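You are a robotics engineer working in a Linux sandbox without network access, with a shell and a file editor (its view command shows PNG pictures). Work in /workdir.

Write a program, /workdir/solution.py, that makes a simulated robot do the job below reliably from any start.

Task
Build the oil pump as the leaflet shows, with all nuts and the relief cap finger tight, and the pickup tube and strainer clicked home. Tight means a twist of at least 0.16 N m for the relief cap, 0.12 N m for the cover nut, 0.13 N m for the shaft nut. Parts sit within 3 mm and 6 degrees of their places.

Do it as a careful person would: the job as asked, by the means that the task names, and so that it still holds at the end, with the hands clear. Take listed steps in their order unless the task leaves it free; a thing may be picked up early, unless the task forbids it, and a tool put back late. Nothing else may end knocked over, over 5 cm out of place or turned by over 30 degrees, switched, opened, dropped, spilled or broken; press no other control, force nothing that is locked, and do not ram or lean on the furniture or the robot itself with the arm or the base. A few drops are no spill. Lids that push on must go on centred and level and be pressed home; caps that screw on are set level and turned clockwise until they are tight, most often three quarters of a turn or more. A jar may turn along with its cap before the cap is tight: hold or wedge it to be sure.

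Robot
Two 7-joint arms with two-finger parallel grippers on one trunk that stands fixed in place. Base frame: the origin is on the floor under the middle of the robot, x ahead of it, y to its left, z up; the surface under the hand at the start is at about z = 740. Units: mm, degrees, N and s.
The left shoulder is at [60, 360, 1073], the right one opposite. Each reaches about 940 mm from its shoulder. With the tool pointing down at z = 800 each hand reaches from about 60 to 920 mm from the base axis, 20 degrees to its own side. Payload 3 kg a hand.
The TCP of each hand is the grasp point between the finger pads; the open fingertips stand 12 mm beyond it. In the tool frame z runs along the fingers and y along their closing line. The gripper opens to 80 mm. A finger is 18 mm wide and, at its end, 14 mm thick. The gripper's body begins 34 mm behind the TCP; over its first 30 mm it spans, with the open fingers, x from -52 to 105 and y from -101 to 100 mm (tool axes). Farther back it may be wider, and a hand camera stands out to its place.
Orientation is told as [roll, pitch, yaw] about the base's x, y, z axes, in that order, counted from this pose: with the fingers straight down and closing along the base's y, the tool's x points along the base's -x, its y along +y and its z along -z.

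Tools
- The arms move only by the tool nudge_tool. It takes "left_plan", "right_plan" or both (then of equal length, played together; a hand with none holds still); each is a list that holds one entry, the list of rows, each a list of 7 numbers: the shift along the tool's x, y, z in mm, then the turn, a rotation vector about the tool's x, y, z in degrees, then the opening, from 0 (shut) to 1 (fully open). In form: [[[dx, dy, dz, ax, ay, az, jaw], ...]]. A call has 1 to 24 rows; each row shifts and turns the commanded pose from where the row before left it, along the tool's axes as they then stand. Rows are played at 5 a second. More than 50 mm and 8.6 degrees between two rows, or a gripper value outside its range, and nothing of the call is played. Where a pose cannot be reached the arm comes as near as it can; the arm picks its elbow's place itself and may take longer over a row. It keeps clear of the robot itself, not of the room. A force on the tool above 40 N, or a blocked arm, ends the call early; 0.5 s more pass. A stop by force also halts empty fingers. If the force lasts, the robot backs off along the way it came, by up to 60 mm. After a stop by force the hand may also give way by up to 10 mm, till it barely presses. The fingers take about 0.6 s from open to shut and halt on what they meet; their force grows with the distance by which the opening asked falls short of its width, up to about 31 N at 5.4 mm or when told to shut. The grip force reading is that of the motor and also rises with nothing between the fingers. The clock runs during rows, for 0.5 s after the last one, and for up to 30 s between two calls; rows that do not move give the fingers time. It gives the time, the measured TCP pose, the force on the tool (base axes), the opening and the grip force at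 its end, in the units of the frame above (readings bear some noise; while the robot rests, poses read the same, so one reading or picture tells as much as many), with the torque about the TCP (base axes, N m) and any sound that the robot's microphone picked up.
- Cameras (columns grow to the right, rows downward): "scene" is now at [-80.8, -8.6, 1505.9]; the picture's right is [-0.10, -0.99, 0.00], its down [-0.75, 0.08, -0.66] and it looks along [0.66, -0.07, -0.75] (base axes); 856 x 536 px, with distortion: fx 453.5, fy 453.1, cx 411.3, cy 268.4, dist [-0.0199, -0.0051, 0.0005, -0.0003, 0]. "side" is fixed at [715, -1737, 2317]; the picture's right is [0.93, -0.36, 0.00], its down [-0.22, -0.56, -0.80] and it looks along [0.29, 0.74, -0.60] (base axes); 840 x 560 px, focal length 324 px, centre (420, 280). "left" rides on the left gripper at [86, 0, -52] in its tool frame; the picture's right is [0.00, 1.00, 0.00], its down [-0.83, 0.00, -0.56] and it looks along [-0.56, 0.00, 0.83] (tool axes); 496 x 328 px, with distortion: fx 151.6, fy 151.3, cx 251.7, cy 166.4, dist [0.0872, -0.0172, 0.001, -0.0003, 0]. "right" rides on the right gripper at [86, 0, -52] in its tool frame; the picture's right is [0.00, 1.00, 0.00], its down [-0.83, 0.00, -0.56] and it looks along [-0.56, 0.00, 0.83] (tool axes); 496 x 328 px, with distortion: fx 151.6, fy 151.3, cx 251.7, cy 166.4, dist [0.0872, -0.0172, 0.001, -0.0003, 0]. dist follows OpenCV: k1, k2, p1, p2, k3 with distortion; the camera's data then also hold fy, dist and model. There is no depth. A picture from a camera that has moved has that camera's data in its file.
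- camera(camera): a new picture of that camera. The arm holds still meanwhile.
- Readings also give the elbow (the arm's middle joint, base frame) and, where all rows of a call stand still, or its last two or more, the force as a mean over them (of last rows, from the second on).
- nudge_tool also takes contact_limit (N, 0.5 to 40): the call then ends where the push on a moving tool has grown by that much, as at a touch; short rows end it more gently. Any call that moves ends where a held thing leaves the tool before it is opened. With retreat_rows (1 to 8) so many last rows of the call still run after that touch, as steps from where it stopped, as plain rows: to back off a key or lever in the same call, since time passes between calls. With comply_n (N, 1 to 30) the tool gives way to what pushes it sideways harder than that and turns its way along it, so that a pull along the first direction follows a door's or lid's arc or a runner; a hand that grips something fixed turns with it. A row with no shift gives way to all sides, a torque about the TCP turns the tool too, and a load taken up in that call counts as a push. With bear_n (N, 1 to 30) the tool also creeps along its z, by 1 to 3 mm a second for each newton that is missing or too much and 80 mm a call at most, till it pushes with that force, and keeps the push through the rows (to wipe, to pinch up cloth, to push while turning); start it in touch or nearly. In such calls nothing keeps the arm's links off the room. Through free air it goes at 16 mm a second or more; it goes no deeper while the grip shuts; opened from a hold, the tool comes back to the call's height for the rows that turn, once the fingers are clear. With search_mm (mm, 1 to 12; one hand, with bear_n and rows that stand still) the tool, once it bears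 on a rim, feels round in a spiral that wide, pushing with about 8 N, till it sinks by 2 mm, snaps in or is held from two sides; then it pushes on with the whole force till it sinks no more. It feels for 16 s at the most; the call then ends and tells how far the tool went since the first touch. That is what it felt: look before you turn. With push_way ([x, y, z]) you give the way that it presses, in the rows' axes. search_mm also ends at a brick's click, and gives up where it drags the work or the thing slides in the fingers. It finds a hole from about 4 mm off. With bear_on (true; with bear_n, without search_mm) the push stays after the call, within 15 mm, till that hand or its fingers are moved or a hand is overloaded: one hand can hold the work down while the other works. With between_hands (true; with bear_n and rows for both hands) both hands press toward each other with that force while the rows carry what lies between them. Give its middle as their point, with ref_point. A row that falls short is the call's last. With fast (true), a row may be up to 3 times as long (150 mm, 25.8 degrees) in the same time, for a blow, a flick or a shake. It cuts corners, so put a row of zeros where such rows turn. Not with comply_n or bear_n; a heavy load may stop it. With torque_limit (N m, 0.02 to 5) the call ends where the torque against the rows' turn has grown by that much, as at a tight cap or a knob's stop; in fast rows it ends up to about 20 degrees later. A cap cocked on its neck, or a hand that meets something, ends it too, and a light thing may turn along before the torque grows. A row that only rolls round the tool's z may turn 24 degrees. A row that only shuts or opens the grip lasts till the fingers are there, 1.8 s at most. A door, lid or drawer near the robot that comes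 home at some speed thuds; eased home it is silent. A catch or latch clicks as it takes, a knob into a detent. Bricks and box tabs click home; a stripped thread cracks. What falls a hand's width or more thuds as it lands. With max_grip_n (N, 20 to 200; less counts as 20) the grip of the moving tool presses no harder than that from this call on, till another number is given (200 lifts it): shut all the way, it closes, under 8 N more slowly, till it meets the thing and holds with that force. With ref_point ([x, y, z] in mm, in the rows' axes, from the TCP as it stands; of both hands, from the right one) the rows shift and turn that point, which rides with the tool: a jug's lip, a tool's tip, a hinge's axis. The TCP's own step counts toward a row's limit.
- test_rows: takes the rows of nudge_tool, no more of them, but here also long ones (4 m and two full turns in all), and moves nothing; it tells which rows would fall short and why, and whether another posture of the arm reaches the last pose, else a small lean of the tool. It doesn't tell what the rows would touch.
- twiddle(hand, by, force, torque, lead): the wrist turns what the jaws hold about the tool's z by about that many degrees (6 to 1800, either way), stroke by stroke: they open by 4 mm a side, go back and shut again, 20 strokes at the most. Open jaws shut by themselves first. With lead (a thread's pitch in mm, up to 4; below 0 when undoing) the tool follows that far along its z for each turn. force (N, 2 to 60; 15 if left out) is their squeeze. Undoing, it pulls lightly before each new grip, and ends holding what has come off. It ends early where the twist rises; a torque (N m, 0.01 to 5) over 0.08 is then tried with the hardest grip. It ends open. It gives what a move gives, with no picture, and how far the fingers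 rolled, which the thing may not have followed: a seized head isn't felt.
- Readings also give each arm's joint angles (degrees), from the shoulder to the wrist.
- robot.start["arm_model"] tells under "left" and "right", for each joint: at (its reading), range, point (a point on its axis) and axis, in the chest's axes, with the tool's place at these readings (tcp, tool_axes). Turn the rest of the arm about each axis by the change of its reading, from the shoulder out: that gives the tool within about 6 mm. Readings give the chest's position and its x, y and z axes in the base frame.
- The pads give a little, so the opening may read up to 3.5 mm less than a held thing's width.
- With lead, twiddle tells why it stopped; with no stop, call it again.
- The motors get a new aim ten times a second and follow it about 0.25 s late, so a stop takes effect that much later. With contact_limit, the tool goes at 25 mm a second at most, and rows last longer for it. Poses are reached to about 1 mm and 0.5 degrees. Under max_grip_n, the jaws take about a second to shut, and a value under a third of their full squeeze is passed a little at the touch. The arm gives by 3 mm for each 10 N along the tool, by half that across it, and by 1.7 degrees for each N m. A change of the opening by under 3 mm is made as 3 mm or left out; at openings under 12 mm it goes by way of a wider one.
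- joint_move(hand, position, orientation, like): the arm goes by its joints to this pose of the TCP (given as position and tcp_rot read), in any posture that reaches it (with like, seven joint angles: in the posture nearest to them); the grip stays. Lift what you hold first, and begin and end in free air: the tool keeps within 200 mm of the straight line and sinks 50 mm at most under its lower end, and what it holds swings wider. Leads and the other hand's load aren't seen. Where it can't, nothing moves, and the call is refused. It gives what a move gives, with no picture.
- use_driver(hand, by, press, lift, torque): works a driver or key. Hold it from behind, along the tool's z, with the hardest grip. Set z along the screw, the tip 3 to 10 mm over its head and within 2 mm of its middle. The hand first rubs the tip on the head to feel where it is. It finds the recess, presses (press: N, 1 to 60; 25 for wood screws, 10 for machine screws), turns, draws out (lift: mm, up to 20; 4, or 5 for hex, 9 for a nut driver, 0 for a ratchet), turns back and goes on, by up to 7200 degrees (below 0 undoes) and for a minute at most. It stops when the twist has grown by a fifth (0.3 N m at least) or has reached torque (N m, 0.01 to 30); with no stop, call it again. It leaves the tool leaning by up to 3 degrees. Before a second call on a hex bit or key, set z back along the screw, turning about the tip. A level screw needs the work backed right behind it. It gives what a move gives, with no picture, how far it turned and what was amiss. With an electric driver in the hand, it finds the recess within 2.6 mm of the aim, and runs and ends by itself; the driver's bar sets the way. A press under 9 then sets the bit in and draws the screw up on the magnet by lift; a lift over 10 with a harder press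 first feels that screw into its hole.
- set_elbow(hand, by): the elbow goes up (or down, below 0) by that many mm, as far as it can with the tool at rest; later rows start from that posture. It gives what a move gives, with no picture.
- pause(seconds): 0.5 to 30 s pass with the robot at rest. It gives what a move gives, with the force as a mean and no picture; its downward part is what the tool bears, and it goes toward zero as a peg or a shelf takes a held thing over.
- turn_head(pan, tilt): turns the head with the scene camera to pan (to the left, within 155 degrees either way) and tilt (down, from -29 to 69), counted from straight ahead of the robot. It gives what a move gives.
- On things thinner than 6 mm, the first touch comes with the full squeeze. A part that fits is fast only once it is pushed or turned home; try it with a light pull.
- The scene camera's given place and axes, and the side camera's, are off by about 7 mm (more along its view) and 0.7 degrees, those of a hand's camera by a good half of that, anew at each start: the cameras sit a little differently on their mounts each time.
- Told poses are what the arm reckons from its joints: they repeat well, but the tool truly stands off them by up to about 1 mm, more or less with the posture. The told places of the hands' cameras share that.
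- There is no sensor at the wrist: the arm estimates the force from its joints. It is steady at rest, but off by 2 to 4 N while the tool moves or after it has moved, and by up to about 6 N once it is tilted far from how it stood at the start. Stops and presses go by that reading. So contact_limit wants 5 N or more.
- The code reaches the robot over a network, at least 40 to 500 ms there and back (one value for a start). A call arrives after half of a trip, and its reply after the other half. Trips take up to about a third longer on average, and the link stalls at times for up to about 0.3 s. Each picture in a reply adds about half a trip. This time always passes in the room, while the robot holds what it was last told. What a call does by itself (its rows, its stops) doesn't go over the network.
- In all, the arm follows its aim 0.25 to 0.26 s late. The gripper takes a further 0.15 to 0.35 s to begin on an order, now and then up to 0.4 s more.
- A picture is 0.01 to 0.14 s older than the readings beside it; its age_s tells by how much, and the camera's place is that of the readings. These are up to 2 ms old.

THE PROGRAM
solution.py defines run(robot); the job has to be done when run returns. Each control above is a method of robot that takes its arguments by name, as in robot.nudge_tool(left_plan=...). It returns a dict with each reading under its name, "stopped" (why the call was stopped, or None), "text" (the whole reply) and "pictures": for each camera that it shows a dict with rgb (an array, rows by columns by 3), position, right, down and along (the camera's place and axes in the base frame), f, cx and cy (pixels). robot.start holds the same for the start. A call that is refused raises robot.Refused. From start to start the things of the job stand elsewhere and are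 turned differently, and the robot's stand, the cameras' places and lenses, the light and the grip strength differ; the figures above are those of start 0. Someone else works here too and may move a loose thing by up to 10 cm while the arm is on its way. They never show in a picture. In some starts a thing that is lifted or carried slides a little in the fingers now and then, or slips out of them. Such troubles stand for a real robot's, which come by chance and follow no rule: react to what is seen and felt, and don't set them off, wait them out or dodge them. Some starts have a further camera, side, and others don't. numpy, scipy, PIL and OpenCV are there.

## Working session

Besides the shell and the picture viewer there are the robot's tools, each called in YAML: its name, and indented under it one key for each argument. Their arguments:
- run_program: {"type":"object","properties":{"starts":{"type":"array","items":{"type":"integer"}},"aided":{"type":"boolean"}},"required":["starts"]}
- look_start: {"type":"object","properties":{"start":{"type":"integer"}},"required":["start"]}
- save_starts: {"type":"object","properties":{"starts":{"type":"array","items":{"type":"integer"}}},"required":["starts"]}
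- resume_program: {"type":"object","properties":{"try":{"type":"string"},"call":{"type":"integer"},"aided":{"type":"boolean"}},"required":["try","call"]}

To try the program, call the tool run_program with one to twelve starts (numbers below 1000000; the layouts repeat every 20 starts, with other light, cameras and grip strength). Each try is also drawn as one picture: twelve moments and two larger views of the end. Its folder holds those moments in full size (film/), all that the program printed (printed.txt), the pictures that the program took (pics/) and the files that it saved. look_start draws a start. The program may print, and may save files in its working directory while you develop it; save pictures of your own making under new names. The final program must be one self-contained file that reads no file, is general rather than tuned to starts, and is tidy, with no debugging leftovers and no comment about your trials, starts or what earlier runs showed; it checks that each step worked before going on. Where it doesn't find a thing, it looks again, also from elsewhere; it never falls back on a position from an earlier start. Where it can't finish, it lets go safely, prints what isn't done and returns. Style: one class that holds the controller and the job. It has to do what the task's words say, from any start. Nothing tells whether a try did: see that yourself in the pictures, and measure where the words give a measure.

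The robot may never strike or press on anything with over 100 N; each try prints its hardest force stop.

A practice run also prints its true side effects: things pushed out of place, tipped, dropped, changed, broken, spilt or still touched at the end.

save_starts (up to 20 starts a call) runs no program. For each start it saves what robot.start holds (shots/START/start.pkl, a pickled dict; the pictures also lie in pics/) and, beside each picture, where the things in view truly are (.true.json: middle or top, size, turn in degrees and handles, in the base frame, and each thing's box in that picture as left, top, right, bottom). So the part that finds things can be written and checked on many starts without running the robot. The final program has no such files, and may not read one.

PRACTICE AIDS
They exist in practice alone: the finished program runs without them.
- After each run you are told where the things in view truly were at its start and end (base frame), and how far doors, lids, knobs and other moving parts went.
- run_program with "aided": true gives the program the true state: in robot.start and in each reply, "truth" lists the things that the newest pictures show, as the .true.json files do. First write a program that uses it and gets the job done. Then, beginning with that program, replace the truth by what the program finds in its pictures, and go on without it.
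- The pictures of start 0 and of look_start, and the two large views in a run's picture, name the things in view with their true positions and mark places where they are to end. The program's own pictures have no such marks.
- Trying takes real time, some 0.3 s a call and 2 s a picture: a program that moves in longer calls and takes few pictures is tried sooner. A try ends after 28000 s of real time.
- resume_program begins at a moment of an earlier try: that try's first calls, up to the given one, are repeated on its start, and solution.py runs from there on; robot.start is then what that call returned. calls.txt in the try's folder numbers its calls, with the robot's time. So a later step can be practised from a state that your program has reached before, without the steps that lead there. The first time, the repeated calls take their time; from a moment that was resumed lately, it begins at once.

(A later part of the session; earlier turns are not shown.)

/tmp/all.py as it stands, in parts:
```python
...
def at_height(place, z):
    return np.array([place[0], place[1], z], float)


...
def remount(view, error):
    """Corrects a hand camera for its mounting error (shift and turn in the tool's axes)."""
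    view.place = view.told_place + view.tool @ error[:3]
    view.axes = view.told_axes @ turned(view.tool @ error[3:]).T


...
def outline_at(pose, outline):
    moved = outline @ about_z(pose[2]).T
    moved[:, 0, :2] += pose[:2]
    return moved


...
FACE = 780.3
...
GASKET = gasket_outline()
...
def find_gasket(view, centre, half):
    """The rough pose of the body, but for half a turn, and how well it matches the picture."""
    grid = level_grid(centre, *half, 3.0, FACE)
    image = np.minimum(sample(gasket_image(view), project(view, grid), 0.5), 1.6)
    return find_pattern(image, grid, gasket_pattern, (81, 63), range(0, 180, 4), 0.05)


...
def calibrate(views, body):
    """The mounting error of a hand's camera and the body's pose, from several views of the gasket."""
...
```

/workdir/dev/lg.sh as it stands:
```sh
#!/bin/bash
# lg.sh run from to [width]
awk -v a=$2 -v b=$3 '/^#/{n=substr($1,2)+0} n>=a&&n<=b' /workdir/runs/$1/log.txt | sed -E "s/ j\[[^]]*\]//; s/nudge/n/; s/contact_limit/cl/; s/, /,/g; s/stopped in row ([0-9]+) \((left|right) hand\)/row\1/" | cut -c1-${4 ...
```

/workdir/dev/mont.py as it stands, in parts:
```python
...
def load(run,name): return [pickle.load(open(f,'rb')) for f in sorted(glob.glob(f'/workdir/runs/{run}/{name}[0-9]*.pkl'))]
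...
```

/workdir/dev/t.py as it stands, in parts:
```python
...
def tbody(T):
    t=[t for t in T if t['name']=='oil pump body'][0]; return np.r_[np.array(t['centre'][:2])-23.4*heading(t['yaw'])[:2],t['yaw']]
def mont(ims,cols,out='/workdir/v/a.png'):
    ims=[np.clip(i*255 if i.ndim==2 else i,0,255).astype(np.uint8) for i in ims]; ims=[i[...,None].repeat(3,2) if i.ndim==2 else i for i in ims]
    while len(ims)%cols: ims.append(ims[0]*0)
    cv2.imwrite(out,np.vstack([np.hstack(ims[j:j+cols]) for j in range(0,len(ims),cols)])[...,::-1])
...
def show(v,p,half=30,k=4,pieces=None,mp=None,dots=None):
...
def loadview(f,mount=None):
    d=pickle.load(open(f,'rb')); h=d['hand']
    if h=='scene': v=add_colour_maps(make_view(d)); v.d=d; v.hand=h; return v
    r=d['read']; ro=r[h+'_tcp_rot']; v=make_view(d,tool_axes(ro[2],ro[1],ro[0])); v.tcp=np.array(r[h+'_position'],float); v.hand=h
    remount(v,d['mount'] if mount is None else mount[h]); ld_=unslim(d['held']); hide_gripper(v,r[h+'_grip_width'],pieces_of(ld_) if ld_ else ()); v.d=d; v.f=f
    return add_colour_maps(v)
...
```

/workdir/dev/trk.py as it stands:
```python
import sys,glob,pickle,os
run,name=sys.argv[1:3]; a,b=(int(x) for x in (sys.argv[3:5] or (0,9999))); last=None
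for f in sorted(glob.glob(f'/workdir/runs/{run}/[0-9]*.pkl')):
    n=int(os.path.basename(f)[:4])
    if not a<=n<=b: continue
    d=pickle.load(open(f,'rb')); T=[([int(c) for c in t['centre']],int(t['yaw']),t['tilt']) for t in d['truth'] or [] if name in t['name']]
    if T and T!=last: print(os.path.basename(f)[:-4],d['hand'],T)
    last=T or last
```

```bash
cd /workdir; dev/lg.sh 024_start63 26 80 110 | grep -v camera
```

```text
#27 t36.0 n3 r [341.2,-560.1,999.9] [-0.2,0.0,0.3] F[0.5,-2.2,1.1] M0.05 w80.0   
#29 t41.4 n16 r [645.1,-29.7,929.9] [-0.1,-0.2,29.4] F[0.1,0.6,0.7] M0.08 w80.0   
#31 t43.7 n3 r [566.4,-70.4,857.5] [0.1,0.2,29.4] F[-1.2,0.4,2.3] M-0.02 w80.0   
#33 t46.9 n11 r [551.6,-17.8,858.7] [-0.2,-0.2,109.8] F[-0.2,-1.1,0.3] M0.04 w80.0   
#35 t52.0 n21 r [605.1,-112.7,859.6] [-0.2,-0.2,-50.5] F[0.0,1.8,1.5] M0.01 w80.0   
#37 t56.0 n14 r [340.9,-560.9,999.3] [-0.1,0.1,0.1] F[0.2,-0.7,0.0] M0.01 w80.0   
#38 t57.4 set_e0 r [341.5,-560.6,999.6] [0.0,0.1,0.2] F[0.0,0.9,0.6] M0.06 w80.0 {'by': 100}  ['right hand out
#39 t62.3 n20 l [637.9,-124.1,926.9] [0.2,0.1,-40.0] F[2.1,-0.7,-0.1] M-0.06 w80.0   
#41 t63.9 n3 l [566.3,-67.2,858.7] [0.1,-0.3,-40.0] F[1.4,-1.3,1.1] M-0.19 w80.0   
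#43 t66.8 n10 l [613.6,-34.8,857.2] [0.1,0.3,40.0] F[-0.1,-1.2,0.0] M-0.17 w80.0   
#45 t72.1 n21 l [542.1,-118.5,859.0] [-0.1,0.1,-120.6] F[0.8,0.6,0.6] M-0.19 w80.0   
#47 t77.0 n20 l [337.6,559.8,998.8] [-0.3,-0.4,0.3] F[2.2,-0.8,-0.5] M-0.1 w80.0   
#49 t83.5 n24 r [769.5,-6.6,929.2] [-0.1,-0.1,173.6] F[0.6,0.8,0.5] M0.16 w80.0   
#51 t88.6 n20 r [796.2,-41.3,857.9] [0.1,-0.1,23.3] F[0.1,-0.3,0.3] M0.04 w80.0   
#53 t89.8 n1 r [798.6,-46.0,858.2] [0.1,-0.2,28.0] F[-1.2,-0.8,1.1] M-0.03 w80.0   
#55 t91.2 n2 r [793.7,-36.5,858.3] [-0.4,0.0,18.5] F[0.7,0.8,1.1] M-0.01 w80.0   
#57 t96.0 n18 r [341.6,-561.4,1000.0] [0.2,0.1,0.2] F[0.2,0.3,0.3] M0.05 w80.0   
#58 t101.8 n24 l [771.1,0.1,925.9] [-0.1,-0.3,169.8] F[0.6,0.0,1.0] M-0.03 w80.0   
#60 t107.1 n21 l [783.7,17.9,859.6] [-0.1,-0.2,-25.4] F[-1.0,-1.2,0.9] M-0.17 w80.0   
#62 t108.3 n1 l [781.2,11.3,858.2] [0.4,0.0,-20.2] F[-0.7,0.7,0.0] M-0.14 w80.0   
#64 t110.1 n2 l [786.3,23.9,857.6] [0.0,-0.1,-30.5] F[0.2,-2.5,1.1] M-0.24 w80.0   
#66 t115.4 n18 l [340.9,560.2,999.1] [-0.3,0.2,0.1] F[-0.5,-1.3,0.6] M-0.14 w80.0   
#68 t121.5 n22 r [834.3,-282.4,928.6] [0.1,-0.2,169.1] F[-0.9,-0.8,1.4] M0.02 w80.0   
#70 t127.1 n23 r [855.1,-286.1,857.6] [-0.1,-0.1,-10.9] F[-0.5,-0.1,1.4] M0.1 w80.0   
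#72 t128.5 n1 r [855.0,-291.3,857.8] [-0.1,-0.2,-5.9] F[0.2,0.6,0.1] M0.08 w80.0   
#74 t129.9 n1 r [853.9,-296.4,858.8] [0.4,-0.1,-0.7] F[-0.7,1.4,0.6] M0.14 w80.0   
#76 t134.1 n15 r [339.8,-559.7,1001.8] [0.0,0.0,-0.1] F[-0.5,-0.7,0.7] M0.0 w80.0   
#77 t135.6 set_e0 r [340.0,-559.4,1001.8] [0.0,0.2,-0.1] F[0.3,0.2,0.5] M0.03 w80.0 {'by': 100}  ['right hand 
```

```bash
cd /workdir; sed -n 40,80p dev/t.py; cat > dev/s1.py <<'E'
exec(open('/workdir/dev/t.py').read())
R='024_start63'
import re
def lv(n): 
    f=glob.glob(f'/workdir/runs/{R}/{n:04d}_*.pkl')[0]; return loadview(f)
ims=[]
for ns in ((30,32,34,36),(40,42,44,46)):
    r=[lv(n) for n in ns]; vs=[x[0] if isinstance(x,tuple) else x for x in r]
    d=pickle.load(open(glob.glob(f'/workdir/runs/{R}/{ns[0]:04d}_*.pkl')[0],'rb')); tb=tbody(d['truth']); print(tb,d['body'])
    st=find_gasket(vs[1],d['body'],(45,45)); print(st)
    for s in (st[0],tb):
        m,f,sh=calibrate(vs,s); print(m,f,sh)
    for v in vs:
        remount(v,m); ims.append(show(v,at_height(f,FACE),110,2,dots=outline_at(f,GASKET)[:,0]))
mont(ims,4)
E
python dev/s1.py
```

```text
import os
def unslim(p): return p and Record(**p,kind=KINDS[p['name']])
def rdir(n): return sorted(glob.glob(f'/workdir/runs/*_start{n}'))[-1] if isinstance(n,int) else n
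def loadview(f,mount=None):
    d=pickle.load(open(f,'rb')); h=d['hand']
    if h=='scene': v=add_colour_maps(make_view(d)); v.d=d; v.hand=h; return v
    r=d['read']; ro=r[h+'_tcp_rot']; v=make_view(d,tool_axes(ro[2],ro[1],ro[0])); v.tcp=np.array(r[h+'_position'],float); v.hand=h
    remount(v,d['mount'] if mount is None else mount[h]); ld_=unslim(d['held']); hide_gripper(v,r[h+'_grip_width'],pieces_of(ld_) if ld_ else ()); v.d=d; v.f=f
    return add_colour_maps(v)
def files(n,pat): return sorted(glob.glob(f'{rdir(n)}/*_{pat}.pkl'))
NM.update({'pickup tube':'tube','pickup strainer':'strainer'})
RUNS=sorted(glob.glob('/workdir/runs/02[23]_start*'))
def closeups(names=None,runs=None):
    for r in runs or RUNS:
        for f in files(r,'nadir*'):
            k=int(os.path.basename(f).split('nadir')[1].split('_')[0]); nm=f.split('_')[-1][:-4].replace('-',' ')
            if names and nm not in names or not files(r,f'hover{k}_*'): continue
            v=loadview(f); u=loadview(files(r,f'hover{k}_*')[0]); p=unslim(v.d['loose'][k])
            T=[t for t in v.d['truth']+u.d['truth'] if p.name in NM.get(t['name'],t['name']) and apart(t['centre'],middle_of(p))<12]
            yield r[-2:],p,v,u,(T[0] if T else None)
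[ 588.4   -63.59 -179.  ] [570. -70.   4.]
(array([582., -73.,  84.]), 0.3958204984664917)
[  5.2  -16.39 -20.7   -4.18  -0.48   1.43] [587.35 -73.7  267.39] 0.11423841059602649
[-3.02  0.86  1.99 -0.31 -0.58 -0.51] [ 588.51  -62.9  -178.58] 0.949238578680203
[ 588.4   -63.59 -179.  ] [587.35 -73.7  267.39]
(array([587.35, -61.7 , 176.  ]), 0.5486219525337219)
[ 0.65 -0.32 -0.07 -0.14 -0.22  0.44] [588.57 -63.29 181.11] 0.966044142614601
[ 0.65 -0.32 -0.07 -0.14 -0.22  0.43] [ 588.57  -63.29 -178.89] 0.966044142614601
```

```bash
cd /workdir; sed -n 961,1030p runs/024_start67/log.txt | sed -E "s/ j\[[^]]*\]//; s/nudge/n/; s/contact_limit/cl/; s/, /,/g; s/stopped in row ([0-9]+) \((left|right) hand\)/row\1/" | cut -c1-125 | grep -v "n1 .*w38" | head -44; python dev/trk.py 024_start67 "cover nut" 700 1420 | cut -c1-200
```

```text
> FIT cover nut 12
#860 t1368.4 n18 l [338.5,560.0,998.5] [-0.1,0.3,0.3] F[0.6,-1.1,-0.4] M0.0 w26.5   
#861 t1371.5 n10 r [567.0,-375.6,776.8] [0.1,-0.3,60.0] F[-0.2,-1.2,-2.2] M0.01 w37.8   
#862 camera right nadir_cover-nut
> inspect cover nut 0.88 [0.0,0.5,0.0] true-est [1.0,-0.5,-0.5] yaw 103.0/13 tilt 0
> plan right direct 5.0 [532,-438,756,73,0,0] [532,-34,807,54,0,0] 60
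#863 t1373.8 n2 r [533.5,-436.7,780.7] [0.1,0.2,73.1] F[-1.4,-0.6,-1.4] M0.01 w37.8   
#864 camera right hover_cover-nut
#865 t1375.7 n1 r [531.0,-438.3,780.4] [0.1,0.2,73.1] F[1.0,-0.6,-0.6] M0.04 w37.8   
#866 t1376.5 n1 r [532.0,-437.4,780.7] [0.1,0.2,73.1] F[0.1,0.2,0.2] M0.0 w37.8   
#867 t1378.2 n5 r [532.2,-437.6,757.3] [-0.2,-0.1,73.2] F[0.2,-1.3,-2.2] M0.03 w37.8 {'cl': 8}  
#868 t1379.0 n1 r [532.1,-437.7,756.0] [-0.2,-0.1,73.2] F[0.0,-0.7,-3.0] M0.09 w37.8   
#869 t1380.3 n1 r [532.1,-437.7,755.9] [-0.2,-0.1,73.2] F[-0.1,-0.8,-2.7] M-0.01 w15.5   
#870 t1384.1 n14 r [516.3,-57.1,859.4] [0.2,-0.1,53.9] F[-1.1,-1.7,-1.9] M0.06 w15.5   
#871 camera right body
> body [491.1,-89.1,269.0] [1.3,0.5,-360.0]
> held cover nut [-0.9,-1.3,-1.1] tilt 0
#872 t1385.3 n1 r [532.4,-32.9,831.3] [0.2,-0.1,53.8] F[-0.2,-0.6,-1.6] M0.05 w15.5   
#873 t1386.5 n3 r [530.0,-32.9,822.1] [-0.1,0.1,54.3] F[0.5,-0.8,-1.7] M0.09 w15.5 {'cl': 7}  
#874 t1387.4 n1 r [531.2,-33.2,823.6] [-0.2,0.1,53.7] F[1.3,-0.3,-1.9] M0.05 w15.5   
#875 t1388.2 n1 r [531.2,-33.2,823.5] [-0.2,0.1,53.8] F[1.2,-0.3,-1.9] M0.04 w15.5   
#876 t1389.1 n1 r [531.6,-32.4,822.9] [-0.2,0.1,54.3] F[0.4,-0.5,-1.6] M0.04 w15.5   
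#877 t1390.0 n1 r [530.5,-33.1,823.1] [0.5,-0.2,54.3] F[0.9,0.1,-2.3] M0.03 w15.5   
#878 t1390.8 n1 r [531.3,-32.5,823.1] [-0.2,0.0,53.8] F[2.0,-2.2,-1.7] M-0.02 w15.5   
#879 t1392.7 n6 r [530.6,-32.5,815.0] [-0.1,0.1,53.8] F[1.0,-1.0,-2.2] M0.03 w15.5 {'cl': 7} row6: touch ["stopped in row 6 (
#880 t1394.5 n5 r [530.1,-31.6,814.5] [0.0,-0.1,-6.2] F[-3.3,-1.0,7.7] M0.01 w15.5 {'bear_n': 8,'torque_limit': 0.4}  
#881 t1396.6 n1 r [530.1,-31.6,814.5] [0.0,-0.1,-6.3] F[1.1,-1.3,-1.8] M0.02 w25.5   
#882 t1399.7 n8 r [531.4,-31.6,810.7] [0.0,-0.1,-5.8] F[-1.3,2.6,-0.3] M0.0 w20.2 {'torque_limit': 0.4}  
#883 t1402.5 n8 r [529.7,-31.4,813.0] [0.0,0.0,-5.8] F[-0.1,5.4,-1.4] M0.05 w15.5 {'torque_limit': 0.4}  
#884 t1405.6 n8 r [528.7,-31.3,813.7] [0.2,0.2,-5.5] F[-5.3,5.1,-3.2] M0.22 w17.5 {'torque_limit': 0.4}  
#885 t1408.7 n8 r [528.1,-31.1,813.0] [0.2,0.4,-6.2] F[-12.6,10.5,-1.5] M0.17 w15.5 {'torque_limit': 0.4}  
#886 t1411.3 n8 r [530.6,-31.5,813.9] [0.2,0.2,-5.7] F[-12.5,11.3,0.2] M0.01 w15.5 {'torque_limit': 0.4}  
#887 t1414.0 n8 r [530.9,-31.8,813.4] [0.3,0.1,-5.9] F[-10.3,15.0,-2.9] M0.1 w15.5 {'torque_limit': 0.4}  
#888 t1417.9 n8 r [531.0,-31.8,813.3] [0.2,0.4,-6.5] F[-11.5,14.1,-1.4] M0.13 w15.5 {'torque_limit': 0.4}  
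#889 t1421.8 n8 r [529.4,-31.9,812.7] [0.4,0.4,-5.7] F[-14.1,14.0,1.9] M0.0 w15.5 {'torque_limit': 0.4}  
#890 t1424.4 n8 r [531.8,-32.8,812.7] [0.1,0.1,-6.1] F[-13.0,15.4,0.3] M0.09 w15.5 {'torque_limit': 0.4}  
#891 t1428.2 n8 r [531.9,-33.1,812.6] [0.2,0.3,-6.0] F[-11.4,13.7,0.1] M0.08 w15.5 {'torque_limit': 0.4}  
#892 t1432.5 n8 r [530.7,-33.1,812.2] [0.3,0.3,-6.0] F[-14.9,12.9,1.7] M0.07 w15.5 {'torque_limit': 0.4}  
#893 t1436.4 n8 r [532.5,-33.3,812.3] [0.2,0.2,-5.9] F[-10.1,14.2,0.6] M0.13 w15.5 {'torque_limit': 0.4}  
#894 t1439.3 n8 r [531.3,-33.3,812.1] [0.4,0.2,-6.0] F[-9.9,12.5,3.4] M0.23 w15.5 {'torque_limit': 0.4}  
#895 t1443.4 n8 r [531.5,-33.3,812.0] [0.3,0.1,-5.9] F[-10.4,10.3,4.7] M0.06 w15.5 {'torque_limit': 0.4}  
#896 t1447.3 n8 r [530.0,-33.2,808.3] [0.1,0.4,-6.1] F[-9.7,12.0,-2.5] M0.13 w20.0 {'torque_limit': 0.4}  
#897 t1450.4 n8 r [531.5,-33.1,809.9] [0.1,0.4,-6.2] F[-10.3,12.6,-0.4] M0.06 w20.2 {'torque_limit': 0.4}  
#898 t1454.6 n8 r [532.3,-33.4,810.0] [0.1,0.3,-5.9] F[-7.6,11.8,-2.0] M0.11 w20.2 {'torque_limit': 0.4}  
0862_nadir_cover-nut right [([530, -146, 796], -146, 0), ([454, -31, 796], 82, 0), ([530, -601, 745], -110, 0), ([533, -438, 745], 103, 0)]
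0871_body right [([530, -146, 796], -146, 0), ([454, -31, 796], 82, 0), ([530, -601, 745], -110, 0), ([518, -57, 850], 84, 0)]
1235_nadir_cover-nut right [([532, -146, 796], -146, 0), ([457, -30, 796], 81, 0), ([530, -601, 745], -110, 0), ([535, -32, 796], 144, 0)]
1245_body right [([532, -146, 796], -146, 0), ([457, -30, 796], 81, 0), ([514, -55, 847], -95, 1), ([535, -32, 796], 144, 0)]
1267_nadir_cover-nut left [([532, -146, 796], -146, 0), ([457, -30, 796], 81, 0), ([421, 71, 745], -80, 0), ([535, -32, 796], 141, 0)]
1281_body left [([532, -146, 796], -146, 0), ([457, -30, 796], 81, 0), ([469, -120, 847], -96, 0), ([535, -32, 796], 141, 0)]
1306_nadir_cover-nut left [([532, -146, 796], -146, 0), ([457, -30, 796], 81, 0), ([420, 71, 745], -70, 0), ([535, -32, 796], 143, 0)]
1322_body left [([532, -146, 796], -146, 0), ([457, -30, 796], 81, 0), ([470, -121, 847], -99, 0), ([535, -32, 796], 143, 0)]
1409_search left [([533, -146, 796], -147, 0), ([460, -28, 796], 80, 0), ([575, -24, 745], 130, 180), ([538, -32, 796], 66, 0)]
```

```bash
cd /workdir; dev/lg.sh 024_start67 899 1232 | grep -E "w(1[4-9]|2[0-2])\." | awk '{print $1,$3,$5,$6,$7,$8,$9}' | sed -n '1,12p;13,75p' | sed -E 's/\[[-0-9.]+,[-0-9.]+,([-0-9.]+)\] F/\1 F/' | paste - - | column -t | cut -c1-200; grep -h "grasp_force" -r runs/024_start6*/printed.txt | head -2
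```

```text
bash: column: command not found
```

```bash
cd /workdir; cat > dev/s2.py <<'E'
import re,sys,glob,ast
for run in sorted(glob.glob(f'/workdir/runs/{sys.argv[1]}_*')):
    name=None
    for l in open(run+'/log.txt'):
        if l.startswith('> FIT'): name=l[6:].strip(); tot=0; prev=None; started=False; mark=None; ms=[]
        m=re.match(r'#(\d+) t([\d.]+) (\w+?)(\d+) (\w) (\[.*?\]) (\[.*?\]) F(\[.*?\]) M([-\d.]+) w([\d.]+)',l)
        if l.startswith('> tighten'): mark=0; prev=None
        if m and name and ('nut' in name or 'cap' in name) and mark is not None and m[3]=='nudge':
            yaw=ast.literal_eval(m[7])[2]; w=float(m[10])
            if prev is not None and prev[2]==m[5]:
                d=(prev[0]-yaw+180)%360-180
                if 12<d<18 and abs(w-prev[1])<3: mark+=15
            prev=(yaw,w,m[5]); ms.append((float(m[9]),w))
        if l.startswith('> tight\n'): print(run[-2:],name,mark,ms[-4:]); mark=None
E
python dev/s2.py 024; python - <<'E'
import pickle,glob
for r in sorted(glob.glob('/workdir/runs/02[234]_*')):
    g=[(d['read'][d['hand']+'_grasp_force'],d['hand'][0]) for f in sorted(glob.glob(r+'/*_body.pkl'))[:6] for d in [pickle.load(open(f,'rb'))] if d['held']]
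    if g: print(r[-2:],g)
E
grep -E "plan .* (60|120|180|240)$" runs/024_start6[047]/log.txt | cut -c1-140
```

```text
60 relief cap 6 720 [(-0.1, 42.5), (-0.13, 29.5), (0.61, 32.5), (-0.26, 43.3)]
60 cover nut 10 1110 [(-0.02, 26.4), (0.02, 15.4), (0.08, 16.4), (-0.27, 26.4)]
60 cover nut 11 1350 [(-0.09, 26.2), (-0.06, 15.2), (0.06, 16.2), (-0.23, 26.2)]
60 cover nut 12 390 [(-0.19, 26.2), (-0.05, 15.2), (0.17, 16.4), (-0.19, 26.4)]
60 cover nut 13 390 [(-0.22, 26.2), (-0.09, 15.2), (0.12, 16.4), (-0.14, 26.4)]
60 shaft nut 15 60 [(-0.21, 18.2), (-0.27, 18.2), (0.11, 18.5), (-0.27, 31.4)]
64 relief cap 6 345 [(-0.12, 42.6), (-0.04, 29.5), (0.62, 32.5), (0.07, 43.1)]
64 cover nut 10 990 [(0.01, 26.5), (0.12, 15.3), (0.38, 16.4), (0.06, 26.5)]
64 cover nut 11 870 [(0.09, 26.5), (0.14, 15.4), (0.39, 16.2), (0.12, 26.3)]
64 cover nut 12 390 [(0.04, 26.5), (0.07, 15.4), (0.27, 16.4), (0.0, 26.5)]
64 cover nut 13 495 [(-0.03, 26.5), (-0.02, 15.4), (0.16, 15.4), (-0.11, 26.5)]
64 shaft nut 15 90 [(0.19, 18.3), (0.01, 18.3), (0.31, 18.3), (0.01, 31.4)]
67 relief cap 6 585 [(0.03, 42.5), (0.04, 29.5), (0.22, 29.5), (-0.01, 42.5)]
67 cover nut 10 930 [(0.15, 26.2), (0.17, 15.2), (0.26, 16.8), (-0.01, 26.8)]
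67 cover nut 11 795 [(-0.13, 26.2), (-0.14, 15.2), (0.13, 15.5), (-0.16, 26.5)]
67 cover nut 12 210 [(0.0, 17.0), (-0.09, 15.2), (0.27, 16.5), (-0.05, 26.5)]
60 [(34.3, 'l'), (33.8, 'l'), (34.3, 'l'), (34.1, 'l'), (33.9, 'l'), (33.8, 'l')]
64 [(34.5, 'l'), (33.5, 'l'), (33.8, 'r'), (34.3, 'r'), (34.3, 'r'), (33.7, 'l')]
67 [(26.4, 'l'), (26.1, 'l'), (25.9, 'l'), (26.0, 'l'), (26.1, 'r'), (26.0, 'r')]
runs/024_start60/log.txt:> plan left direct 4.6 [545, 397, 763, 13, 0, 0] [719, -24, 804, 17, 0, 0] 240
runs/024_start60/log.txt:> plan left direct 5.2 [427, -240, 756, -132, 0, 0] [680, 16, 807, -133, 0, 0] 60
runs/024_start60/log.txt:> plan right direct 5.0 [578, -156, 756, 79, 0, 0] [563, -57, 807, 92, 0, 0] 60
runs/024_start60/log.txt:> plan right direct 5.1 [540, -170, 756, 61, 0, 0] [563, -56, 807, 92, 0, 0] 60
runs/024_start60/log.txt:> plan right direct 5.1 [499, -321, 756, 117, 0, 0] [568, 22, 807, 142, 0, 0] 60
runs/024_start60/log.txt:> plan right direct 5.4 [730, -411, 756, 101, 0, 0] [677, -63, 807, 142, 0, 0] 60
runs/024_start60/log.txt:> plan right direct 3.2 [506, -273, 756, 119, 0, 0] [606, -22, 848, 197, 0, 0] 240
runs/024_start64/log.txt:> plan left direct 3.8 [569, 297, 763, -47, 0, 0] [653, -51, 804, -41, 0, 0] 120
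runs/024_start64/log.txt:> plan left direct 5.0 [484, -66, 756, -24, 0, 0] [601, -74, 807, -60, 0, 0] 60
runs/024_start64/log.txt:> plan right direct 5.1 [438, -80, 756, 127, 0, 0] [634, -208, 807, 165, 0, 0] 60
runs/024_start64/log.txt:> plan right direct 5.0 [559, -441, 756, 18, 0, 0] [561, -182, 807, 36, 0, 0] 60
runs/024_start64/log.txt:> plan right direct 6.3 [742, -238, 756, 8, 0, 0] [673, -102, 807, 215, 0, 0] 60
runs/024_start64/log.txt:> plan right direct 5.8 [510, 10, 756, 90, 0, 0] [672, -103, 807, 213, 0, 0] 60
runs/024_start64/log.txt:> plan right direct 3.2 [478, -418, 756, 121, 0, 0] [608, -157, 848, 183, 0, 0] 240
runs/024_start67/log.txt:> plan right direct 3.8 [376, -126, 763, 126, 0, 0] [491, -185, 804, 160, 0, 0] 120
runs/024_start67/log.txt:> plan right direct 4.8 [541, -307, 756, 124, 0, 0] [531, -146, 807, 140, 0, 0] 60
runs/024_start67/log.txt:> plan left direct 5.1 [383, -190, 756, -9, 0, 0] [453, -32, 807, 5, 0, 0] 60
runs/024_start67/log.txt:> plan right direct 5.0 [532, -438, 756, 73, 0, 0] [532, -34, 807, 54, 0, 0] 60
runs/024_start67/log.txt:> plan right direct 5.0 [529, -601, 756, 39, 0, 0] [531, -33, 807, 54, 0, 0] 60
runs/024_start67/log.txt:> plan left direct 5.0 [420, 71, 756, -111, 0, 0] [534, -33, 807, -127, 0, 0] 60
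runs/024_start67/log.txt:> plan left direct 5.0 [419, 70, 756, -98, 0, 0] [535, -33, 807, -127, 0, 0] 60
```

```bash
cd /workdir; sed -n 997,1110p runs/024_start60/log.txt | grep -E "^#" | grep -E "w(1[4-9]|2[0-2])\." | sed -E "s/ j\[[^]]*\]//; s/, /,/g" | awk '{print $1,$3,$5,$7,$8,$9}' | sed -n '1,60p'
```

```text
#881 nudge1 [540.3,-170.4,756.6] F[-1.9,-0.5,1.8] M-0.33 w15.4
#882 nudge9 [620.8,20.9,858.5] F[-1.7,-1.3,1.0] M-0.26 w15.4
#884 nudge6 [563.0,-56.2,831.2] F[-1.4,-1.1,0.4] M-0.1 w15.4
#885 nudge2 [563.3,-55.2,824.0] F[0.3,-1.3,0.5] M-0.01 w15.4
#886 nudge1 [563.1,-56.4,824.3] F[-0.9,-0.4,1.5] M0.0 w15.4
#887 nudge1 [563.1,-56.3,823.0] F[-1.4,0.3,2.1] M0.07 w15.4
#888 nudge1 [563.1,-56.2,824.0] F[-1.5,0.0,1.5] M-0.12 w15.4
#889 nudge6 [563.5,-55.9,816.0] F[0.3,-0.7,3.1] M-0.17 w15.2
#890 nudge5 [562.3,-55.3,815.7] F[-6.1,-0.8,7.8] M-0.08 w15.1
#892 nudge8 [562.1,-55.4,812.9] F[-9.0,-2.4,3.1] M-0.16 w15.4
#893 nudge8 [562.3,-55.3,814.3] F[-7.4,0.9,3.5] M-0.16 w15.4
#894 nudge8 [561.1,-56.0,813.8] F[-11.5,-0.8,3.8] M-0.18 w15.4
#895 nudge8 [561.5,-55.7,813.9] F[-12.1,1.2,3.6] M-0.06 w15.4
#896 nudge8 [563.1,-55.0,813.1] F[-12.6,1.5,3.6] M-0.11 w15.5
#897 nudge8 [562.5,-55.3,814.9] F[-11.6,2.5,4.9] M-0.1 w15.1
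#898 nudge8 [562.6,-55.2,812.8] F[-11.4,4.2,1.8] M-0.15 w15.4
#899 nudge8 [559.7,-56.7,813.3] F[-21.4,-0.8,5.7] M-0.15 w15.4
#900 nudge8 [562.1,-55.5,812.5] F[-21.0,1.1,4.2] M-0.17 w15.4
#901 nudge8 [562.5,-55.3,812.9] F[-23.6,-0.1,4.7] M-0.16 w15.4
#902 nudge8 [563.1,-55.0,815.0] F[-24.7,1.3,10.1] M-0.16 w15.1
#903 nudge8 [561.5,-56.0,811.6] F[-28.0,2.6,8.8] M-0.2 w15.4
#904 nudge8 [562.7,-55.9,811.6] F[-27.1,1.3,7.8] M0.06 w15.5
#905 nudge8 [562.7,-56.2,811.6] F[-28.0,-0.1,7.9] M-0.12 w15.5
#906 nudge8 [563.6,-56.2,811.7] F[-27.7,-1.3,8.6] M-0.25 w15.5
#907 nudge8 [563.9,-56.2,811.7] F[-26.2,-0.4,7.3] M-0.08 w15.4
#908 nudge8 [564.0,-56.2,811.7] F[-23.3,0.0,8.6] M-0.13 w15.4
#909 nudge8 [563.9,-56.4,811.6] F[-23.3,-0.2,10.7] M-0.14 w15.4
#910 nudge8 [564.7,-55.8,811.7] F[-19.1,-0.5,11.1] M-0.22 w15.4
#911 nudge8 [563.9,-56.3,806.8] F[-15.8,1.5,1.1] M-0.1 w20.0
#912 nudge8 [564.1,-56.4,808.9] F[-15.1,0.5,0.9] M-0.12 w20.0
#913 nudge8 [563.9,-56.4,811.3] F[-11.6,-0.8,4.0] M-0.33 w15.4
#914 nudge8 [564.1,-56.4,808.5] F[-10.0,-0.1,2.8] M-0.03 w20.0
#915 nudge8 [564.3,-56.1,809.8] F[-8.1,-0.5,1.7] M-0.23 w19.9
#916 nudge8 [564.1,-56.3,809.5] F[-8.3,-0.8,4.1] M-0.31 w19.8
#917 nudge8 [564.7,-56.0,809.5] F[-4.3,-0.6,1.2] M-0.08 w20.0
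#918 nudge8 [564.4,-56.2,808.7] F[-1.6,0.0,1.7] M-0.18 w20.0
#919 nudge8 [564.5,-56.1,810.3] F[-0.1,-0.9,4.4] M-0.27 w15.4
#920 nudge8 [564.5,-55.8,807.4] F[5.3,1.0,1.8] M-0.32 w20.0
#928 nudge1 [564.8,-56.5,808.0] F[4.3,-0.5,3.0] M0.06 w20.0
#929 nudge2 [564.6,-56.5,807.9] F[3.0,-1.3,2.4] M-0.35 w20.0
#930 pause0 [564.5,-56.5,807.9] F[3.0,-1.0,2.4] M-0.31 w20.0
#932 nudge1 [564.6,-56.5,807.9] F[-1.4,-1.0,1.5] M-0.31 w20.0
#933 nudge2 [564.4,-56.5,807.8] F[2.7,0.4,1.9] M-0.15 w20.0
#934 pause0 [564.3,-56.5,807.8] F[2.6,0.1,2.1] M-0.14 w20.0
#936 nudge1 [564.3,-56.5,807.8] F[-1.7,-0.7,1.9] M-0.08 w20.0
#937 nudge2 [564.3,-56.3,807.7] F[4.4,-1.2,1.5] M-0.11 w20.0
#938 pause0 [564.3,-56.3,807.7] F[4.6,-1.1,1.5] M-0.13 w20.0
#940 nudge1 [564.4,-56.3,807.7] F[-0.4,-0.5,1.4] M-0.12 w20.0
#941 nudge2 [564.3,-56.1,807.6] F[1.1,0.4,2.3] M-0.19 w20.0
#942 pause0 [564.3,-56.1,807.6] F[0.9,0.8,2.3] M-0.18 w20.0
#951 nudge1 [564.9,-56.7,807.9] F[2.7,-2.2,1.5] M-0.1 w20.0
#952 nudge2 [564.7,-56.5,807.9] F[4.2,0.3,2.7] M-0.27 w20.0
#953 pause0 [564.7,-56.5,807.9] F[4.0,-0.1,2.7] M-0.27 w20.0
#955 nudge1 [564.7,-56.5,807.9] F[-0.7,-0.5,2.8] M-0.28 w19.9
#956 nudge2 [564.5,-56.6,807.9] F[2.1,0.2,1.1] M-0.09 w20.0
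#957 pause0 [564.5,-56.6,807.9] F[2.1,0.0,1.1] M-0.06 w20.0
#959 nudge1 [564.4,-56.6,807.6] F[0.3,-1.7,0.9] M-0.14 w20.0
#960 nudge2 [564.3,-56.5,807.5] F[2.6,-1.3,2.3] M0.02 w20.0
#961 pause0 [564.3,-56.5,807.5] F[2.3,-1.4,2.4] M0.0 w20.0
#963 nudge1 [564.0,-57.1,807.8] F[2.0,-3.5,1.9] M-0.09 w20.0
```

```bash
cd /workdir; for r in 024_start64 024_start60; do grep -B3 -E "left the tool" runs/$r/log.txt | sed -E "s/ j\[[^]]*\]//; s/nudge/n/; s/contact_limit/cl/; s/, /,/g; s/stopped in row ([0-9]+) \((left|right) hand\)/row\1/" | cut -c1-135; done; python dev/trk.py 024_start64 "short" 100 200;  python dev/trk.py 024_start64 "long" 100 240; python dev/trk.py 024_start64 "bush" 400 500
```

```text
#121 t226.4 n1 r [461.7,152.8,804.3] [0.1,0.2,71.9] F[0.3,2.2,-0.4] M-0.05 w35.8   
#122 t227.2 n1 r [460.0,152.7,804.2] [-0.2,-0.4,71.9] F[0.1,1.4,-0.9] M-0.04 w35.8   
#123 t228.4 n1 r [460.8,152.4,804.3] [-0.3,-0.4,71.9] F[1.5,0.9,-1.2] M-0.04 w13.3   
#124 t230.1 n13 r [483.2,129.0,924.6] [0.0,-0.2,70.9] F[1.0,1.0,0.7] M-0.01 w0.0  row4: the held thing left the tool ['stopped in row 4
--
#147 t264.8 n1 r [458.8,157.8,803.7] [0.1,0.1,64.3] F[0.3,0.6,0.6] M-0.07 w36.0   
#148 t265.7 n1 r [458.7,157.5,803.7] [0.1,0.0,64.3] F[-0.2,0.7,0.5] M-0.09 w36.0   
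#149 t267.1 n1 r [458.9,157.4,803.7] [0.0,0.0,64.3] F[1.1,0.0,0.2] M-0.07 w13.4   
#150 t269.4 n13 r [534.6,70.5,924.1] [-0.1,0.0,62.2] F[0.4,0.1,0.7] M0.03 w0.0  row6: the held thing left the tool ['heard: thud','stop
--
#200 t343.9 n13 r [516.3,61.9,808.8] [-0.1,-0.4,93.6] F[0.1,-0.4,1.1] M0.1 w36.0 {'cl': 8}  
#201 t344.7 n1 r [516.8,62.1,809.0] [0.4,0.1,94.1] F[0.4,0.3,0.0] M0.08 w36.0   
#202 t345.9 n1 r [516.9,62.1,809.1] [0.4,0.1,94.1] F[0.8,0.1,0.4] M0.07 w13.7   
#203 t347.6 n9 r [523.7,50.9,909.6] [0.3,0.0,93.2] F[-0.4,1.5,0.1] M-0.05 w0.0  row4: the held thing left the tool ['stopped in row 4 (
--
#428 t702.5 n1 r [531.7,127.9,769.4] [-0.3,0.0,80.0] F[1.3,1.8,0.5] M0.12 w45.8   
#429 t703.4 n1 r [531.6,128.0,770.4] [0.2,0.1,80.0] F[1.7,0.9,0.3] M0.11 w45.8   
#430 t704.7 n1 r [531.6,127.9,770.5] [0.2,0.1,80.0] F[1.3,1.4,1.0] M0.12 w24.8   
#431 t706.2 n10 r [534.3,123.0,868.5] [0.3,0.0,80.0] F[1.2,3.5,0.8] M0.09 w0.0  row4: the held thing left the tool ['stopped in row 4 (
#1629 camera right body
#1630 t2684.8 n22 r [660.1,-10.2,917.8] [-0.1,0.1,17.3] F[-1.9,-0.8,1.1] M-0.24 w56.8   
#1631 camera right body
#1632 t2688.2 n9 r [509.8,-169.8,769.9] [-0.2,-0.2,69.8] F[-2.0,-0.2,1.4] M-0.18 w0.0  row9: the held thing left the tool ['heard: thud
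--
#1718 t2849.9 n3 r [638.7,9.2,886.6] [0.0,0.3,76.7] F[-1.2,-1.3,2.0] M-0.22 w56.5 {'cl': 7} row3: touch ["stopped in row 3 (right hand)
> proud -0.7
> DONE strainer
#1719 t2851.2 n19 r [636.2,-20.9,910.5] [0.0,0.5,74.1] F[-1.1,-0.5,1.2] M-0.18 w46.6  row2: the held thing left the tool ['stopped in r
0101_body left [([461, 152, 773], -4, 0)]
0127_search left [([459, 157, 773], -2, 0)]
0153_search left [([490, 121, 773], -10, 0)]
0180_body right [([638, -108, 842], -17, 1)]
0192_nadir_long-gear right [([625, -126, 778], -16, 0)]
0101_body left [([517, 62, 790], 3, 0)]
0206_search left [([516, 62, 790], 5, 0)]
0230_body right [([623, -103, 868], -8, 1)]
0240_nadir_plunger right [([613, -160, 795], -8, 0)]
0416_nadir_bush right [([532, 128, 752], -130, 0), ([756, -2, 752], 84, 0)]
0434_nadir_bush right [([533, 129, 752], -132, 0), ([756, -2, 752], 84, 0)]
0446_body right [([533, 129, 752], -132, 0), ([625, -101, 840], 174, 0)]
0459_search left [([533, 129, 752], -132, 0), ([612, -158, 799], 174, 0)]
0481_body right [([653, -120, 841], -132, 1), ([612, -158, 799], 174, 0)]
0496_nadir_cover-nut left [([624, -125, 799], -132, 0), ([612, -159, 799], 175, 0)]
```

```bash
cd /workdir; dev/lg.sh 024_start60 1700 1722 170; dev/lg.sh 024_start60 1560 1606 150 | grep -v "n1 .*w76"
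```

```text
#1700 camera right body
#1701 t2828.5 n22 r [660.6,-9.9,917.5] [0.1,-0.1,17.8] F[-2.3,-0.5,1.3] M-0.18 w56.8   
#1702 camera right body
> body [621.6,-22.2,-3.2] [0.1,1.4,0.2]
#1703 t2831.2 n8 r [638.4,9.7,898.5] [0.3,0.4,76.1] F[-1.0,1.2,1.2] M-0.08 w56.8   
#1704 t2832.2 n2 r [638.3,10.1,890.2] [-0.1,-0.2,76.9] F[-1.5,-1.1,2.0] M-0.05 w56.8 {'cl': 7}  
#1705 t2833.1 n1 r [638.3,9.3,891.4] [-0.1,-0.2,76.9] F[-1.7,-1.2,0.5] M-0.27 w56.8   
#1706 t2834.0 n1 r [638.1,9.9,890.5] [-0.1,-0.2,76.9] F[-1.3,-0.6,2.3] M-0.23 w56.8   
#1707 t2836.9 n9 r [638.9,10.1,878.9] [0.1,0.1,76.9] F[-2.4,-0.6,2.7] M-0.09 w56.8 {'cl': 7} row9: touch ["stopped in row 9 (right hand): the force on the tool changed by
#1708 t2838.4 n3 r [638.6,10.2,878.9] [0.1,0.1,76.9] F[-1.8,-1.0,2.1] M-0.08 w56.8 {'cl': 7} row3: touch ["stopped in row 3 (right hand): the force on the tool changed by
#1709 t2839.3 n1 r [638.7,10.2,878.8] [0.1,0.1,76.9] F[-2.9,-1.8,5.1] M-0.1 w56.8   
#1710 t2840.2 n1 r [638.8,10.2,878.7] [0.0,0.0,76.8] F[-4.5,-2.8,8.9] M-0.12 w56.8   
#1711 t2841.1 n1 r [638.9,10.2,878.6] [0.0,0.0,76.8] F[-5.9,-3.8,12.6] M-0.13 w56.8   
#1712 t2842.0 n1 r [638.9,10.2,878.6] [-0.1,0.0,76.8] F[-4.8,-4.3,15.5] M-0.12 w56.8   
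#1713 t2842.9 n1 r [639.0,10.2,878.5] [-0.1,-0.1,76.7] F[-6.1,-5.1,19.3] M-0.13 w56.8   
#1714 t2843.8 n1 r [638.9,10.4,877.0] [-0.1,-0.1,76.8] F[-7.7,-6.1,21.5] M-0.02 w56.8   ['heard: snap']
#1715 t2845.7 n1 r [638.9,10.4,877.0] [-0.1,-0.2,76.7] F[-2.2,-0.8,2.6] M-0.01 w73.8   
#1716 t2846.8 n2 r [637.9,9.2,887.3] [0.3,0.4,76.7] F[-1.4,-0.7,1.9] M-0.27 w73.8   
#1717 t2848.3 n1 r [638.4,8.8,887.4] [0.1,0.4,76.7] F[0.6,-0.8,1.4] M-0.24 w56.5   
#1718 t2849.9 n3 r [638.7,9.2,886.6] [0.0,0.3,76.7] F[-1.2,-1.3,2.0] M-0.22 w56.5 {'cl': 7} row3: touch ["stopped in row 3 (right hand): the force on the tool changed by 
> proud -0.7
> DONE strainer
#1719 t2851.2 n19 r [636.2,-20.9,910.5] [0.0,0.5,74.1] F[-1.1,-0.5,1.2] M-0.18 w46.6  row2: the held thing left the tool ['stopped in row 2 (right hand): the held thing l
#1720 t2855.9 n16 r [339.5,-559.7,997.5] [0.0,-0.1,-0.1] F[-1.5,-0.1,0.9] M-0.08 w49.6   
#1560 camera right body
#1561 t2567.7 n12 r [658.2,-4.1,918.2] [-0.1,0.0,26.6] F[-1.6,-1.6,1.9] M-0.23 w0.0   
#1562 camera right body
> body [621.6,-22.5,-3.1] [-0.0,1.7,0.1]
#1563 t2570.6 n8 r [449.8,-8.2,830.5] [-0.2,0.0,82.8] F[-1.8,-0.9,1.4] M-0.04 w76.1   
#1564 camera right nadir_tube
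> inspect tube 0.62 [-0.6,-0.2,0.0] 
> plan right direct 3.5 [446,-37,771,82,20,0] [638,6,870,87,-57,0] 0
#1565 t2573.0 n5 r [446.5,-36.8,823.7] [0.1,19.9,81.6] F[-1.5,-1.0,0.8] M-0.1 w76.1   
#1566 camera right hover_tube
#1570 t2578.9 n11 r [446.3,-36.7,770.5] [0.2,19.9,81.6] F[-2.2,-1.2,1.4] M-0.16 w76.1 {'cl': 8}  
#1572 t2581.6 n1 r [445.9,-37.0,770.8] [0.2,19.9,81.6] F[-1.3,-0.5,0.5] M-0.13 w52.0   
#1573 t2585.6 n15 r [638.0,6.1,913.7] [-0.3,-57.0,87.1] F[-1.4,0.6,-0.6] M0.08 w51.8   
#1574 t2587.5 n6 r [637.6,7.1,891.4] [-0.3,-57.0,87.0] F[0.3,1.3,0.5] M0.2 w51.8 {'cl': 7}  
#1575 t2588.4 n1 r [638.4,6.2,891.5] [-0.3,-57.0,87.0] F[-0.5,0.2,-0.5] M0.09 w51.8   
#1576 t2591.8 n12 r [638.5,6.9,870.7] [-0.1,-57.1,86.9] F[-1.2,1.1,1.8] M0.06 w51.8 {'cl': 7} row12: touch ["stopped in row 12 (right hand): the force
#1577 t2592.7 n1 r [638.6,7.0,870.6] [0.0,-57.1,86.8] F[-1.6,1.1,5.6] M0.06 w51.8   
#1578 t2593.6 n1 r [638.7,7.2,870.5] [0.1,-57.2,86.7] F[-1.4,1.9,8.7] M0.04 w51.8   
#1579 t2594.4 n1 r [638.8,7.0,870.4] [0.3,-57.4,86.7] F[-2.6,1.3,13.3] M0.1 w51.8   
#1580 t2595.3 n1 r [639.0,7.3,870.3] [0.2,-57.5,86.8] F[-3.6,1.3,17.4] M-0.05 w51.8   
#1581 t2596.3 n1 r [639.2,7.3,870.2] [0.1,-57.5,86.9] F[-4.2,1.1,19.4] M-0.03 w51.8   
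#1582 t2597.2 n1 r [639.1,7.8,869.2] [-0.1,-57.6,87.0] F[-5.6,0.9,22.7] M-0.04 w51.8   ['heard: snap']
#1583 t2599.5 n1 r [639.1,7.8,869.2] [-0.1,-57.6,87.0] F[-1.2,1.2,1.8] M0.0 w67.9   
#1584 t2602.0 n9 r [638.0,7.7,884.7] [0.2,0.4,87.1] F[-2.6,-1.9,1.1] M-0.24 w67.9   
#1585 t2603.3 n1 r [638.3,8.5,885.4] [0.1,0.4,87.0] F[-0.6,-1.5,3.1] M-0.14 w43.9   
#1586 t2604.7 n3 r [638.1,8.6,885.4] [0.1,0.4,87.0] F[-1.7,-1.4,2.0] M-0.19 w43.9 {'cl': 7} row3: touch ["stopped in row 3 (right hand): the force on 
> proud 0.1
> DONE tube
> FIT strainer 17
#1587 t2608.7 n11 r [515.1,-433.1,790.5] [-0.1,-0.4,80.4] F[-1.0,0.2,1.3] M-0.07 w77.9   
#1588 camera right nadir_strainer
> inspect strainer 0.69 [-0.6,-1.0,0.0] 
> plan right direct 3.8 [504,-498,754,80,0,0] [638,10,877,77,0,0] 0
#1589 t2611.0 n2 r [504.4,-498.0,781.0] [0.0,0.1,79.8] F[-2.5,-0.5,0.1] M-0.03 w77.9   
#1590 camera right hover_strainer
#1591 t2612.2 n1 r [504.6,-498.1,780.7] [0.0,0.3,79.8] F[-2.5,-0.3,0.1] M-0.09 w77.9   
#1592 t2613.1 n1 r [503.7,-496.9,780.7] [0.0,0.3,79.8] F[-2.4,-1.0,0.7] M-0.12 w77.9   
#1593 t2614.0 n1 r [504.6,-498.1,780.5] [0.0,-0.3,80.3] F[-0.9,-1.3,1.5] M-0.17 w77.9   
#1594 t2614.9 n1 r [504.7,-498.0,780.7] [-0.1,0.2,79.7] F[-1.1,-1.1,2.5] M-0.23 w77.9   
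#1595 t2615.8 n1 r [503.6,-497.5,781.0] [0.0,-0.2,80.3] F[-1.2,-0.8,1.3] M-0.1 w77.9   
#1596 t2617.7 n6 r [503.8,-497.6,754.3] [0.0,-0.2,79.8] F[-1.0,0.1,1.2] M-0.02 w77.9 {'cl': 8}  
#1597 t2618.6 n1 r [505.0,-497.6,754.5] [0.0,0.3,79.8] F[-2.8,-0.3,1.1] M-0.1 w77.9   
#1598 t2619.5 n1 r [503.7,-497.3,753.2] [0.0,0.3,79.8] F[-2.7,0.3,0.8] M0.07 w77.9   
#1599 t2620.4 n1 r [504.6,-498.0,755.1] [0.0,-0.2,80.3] F[-2.0,-0.8,0.3] M-0.18 w77.9   
#1600 t2621.3 n1 r [504.5,-498.1,753.8] [0.0,-0.2,80.3] F[-2.0,-0.3,0.5] M-0.2 w77.9   
#1601 t2622.2 n1 r [504.5,-498.0,754.0] [0.0,0.3,79.8] F[-1.9,-0.8,0.4] M-0.15 w77.9   
#1602 t2624.0 n1 r [504.4,-497.9,753.9] [0.0,0.3,79.8] F[-1.9,-0.7,0.3] M-0.14 w56.8   
#1603 t2628.9 n19 r [642.9,-57.3,859.8] [0.0,0.3,-57.5] F[0.4,-0.4,1.0] M-0.23 w56.8   
#1604 t2630.4 set_e0 r [642.8,-57.5,859.7] [0.0,0.2,-58.0] F[-2.9,-0.7,0.3] M-0.18 w56.8 {'by': 100}  ['right hand out of reach,approached as far as t
#1605 camera right body
#1606 t2636.5 n24 r [595.7,-32.0,899.8] [0.2,-0.1,125.6] F[-1.2,0.2,0.3] M-0.17 w56.8   
```

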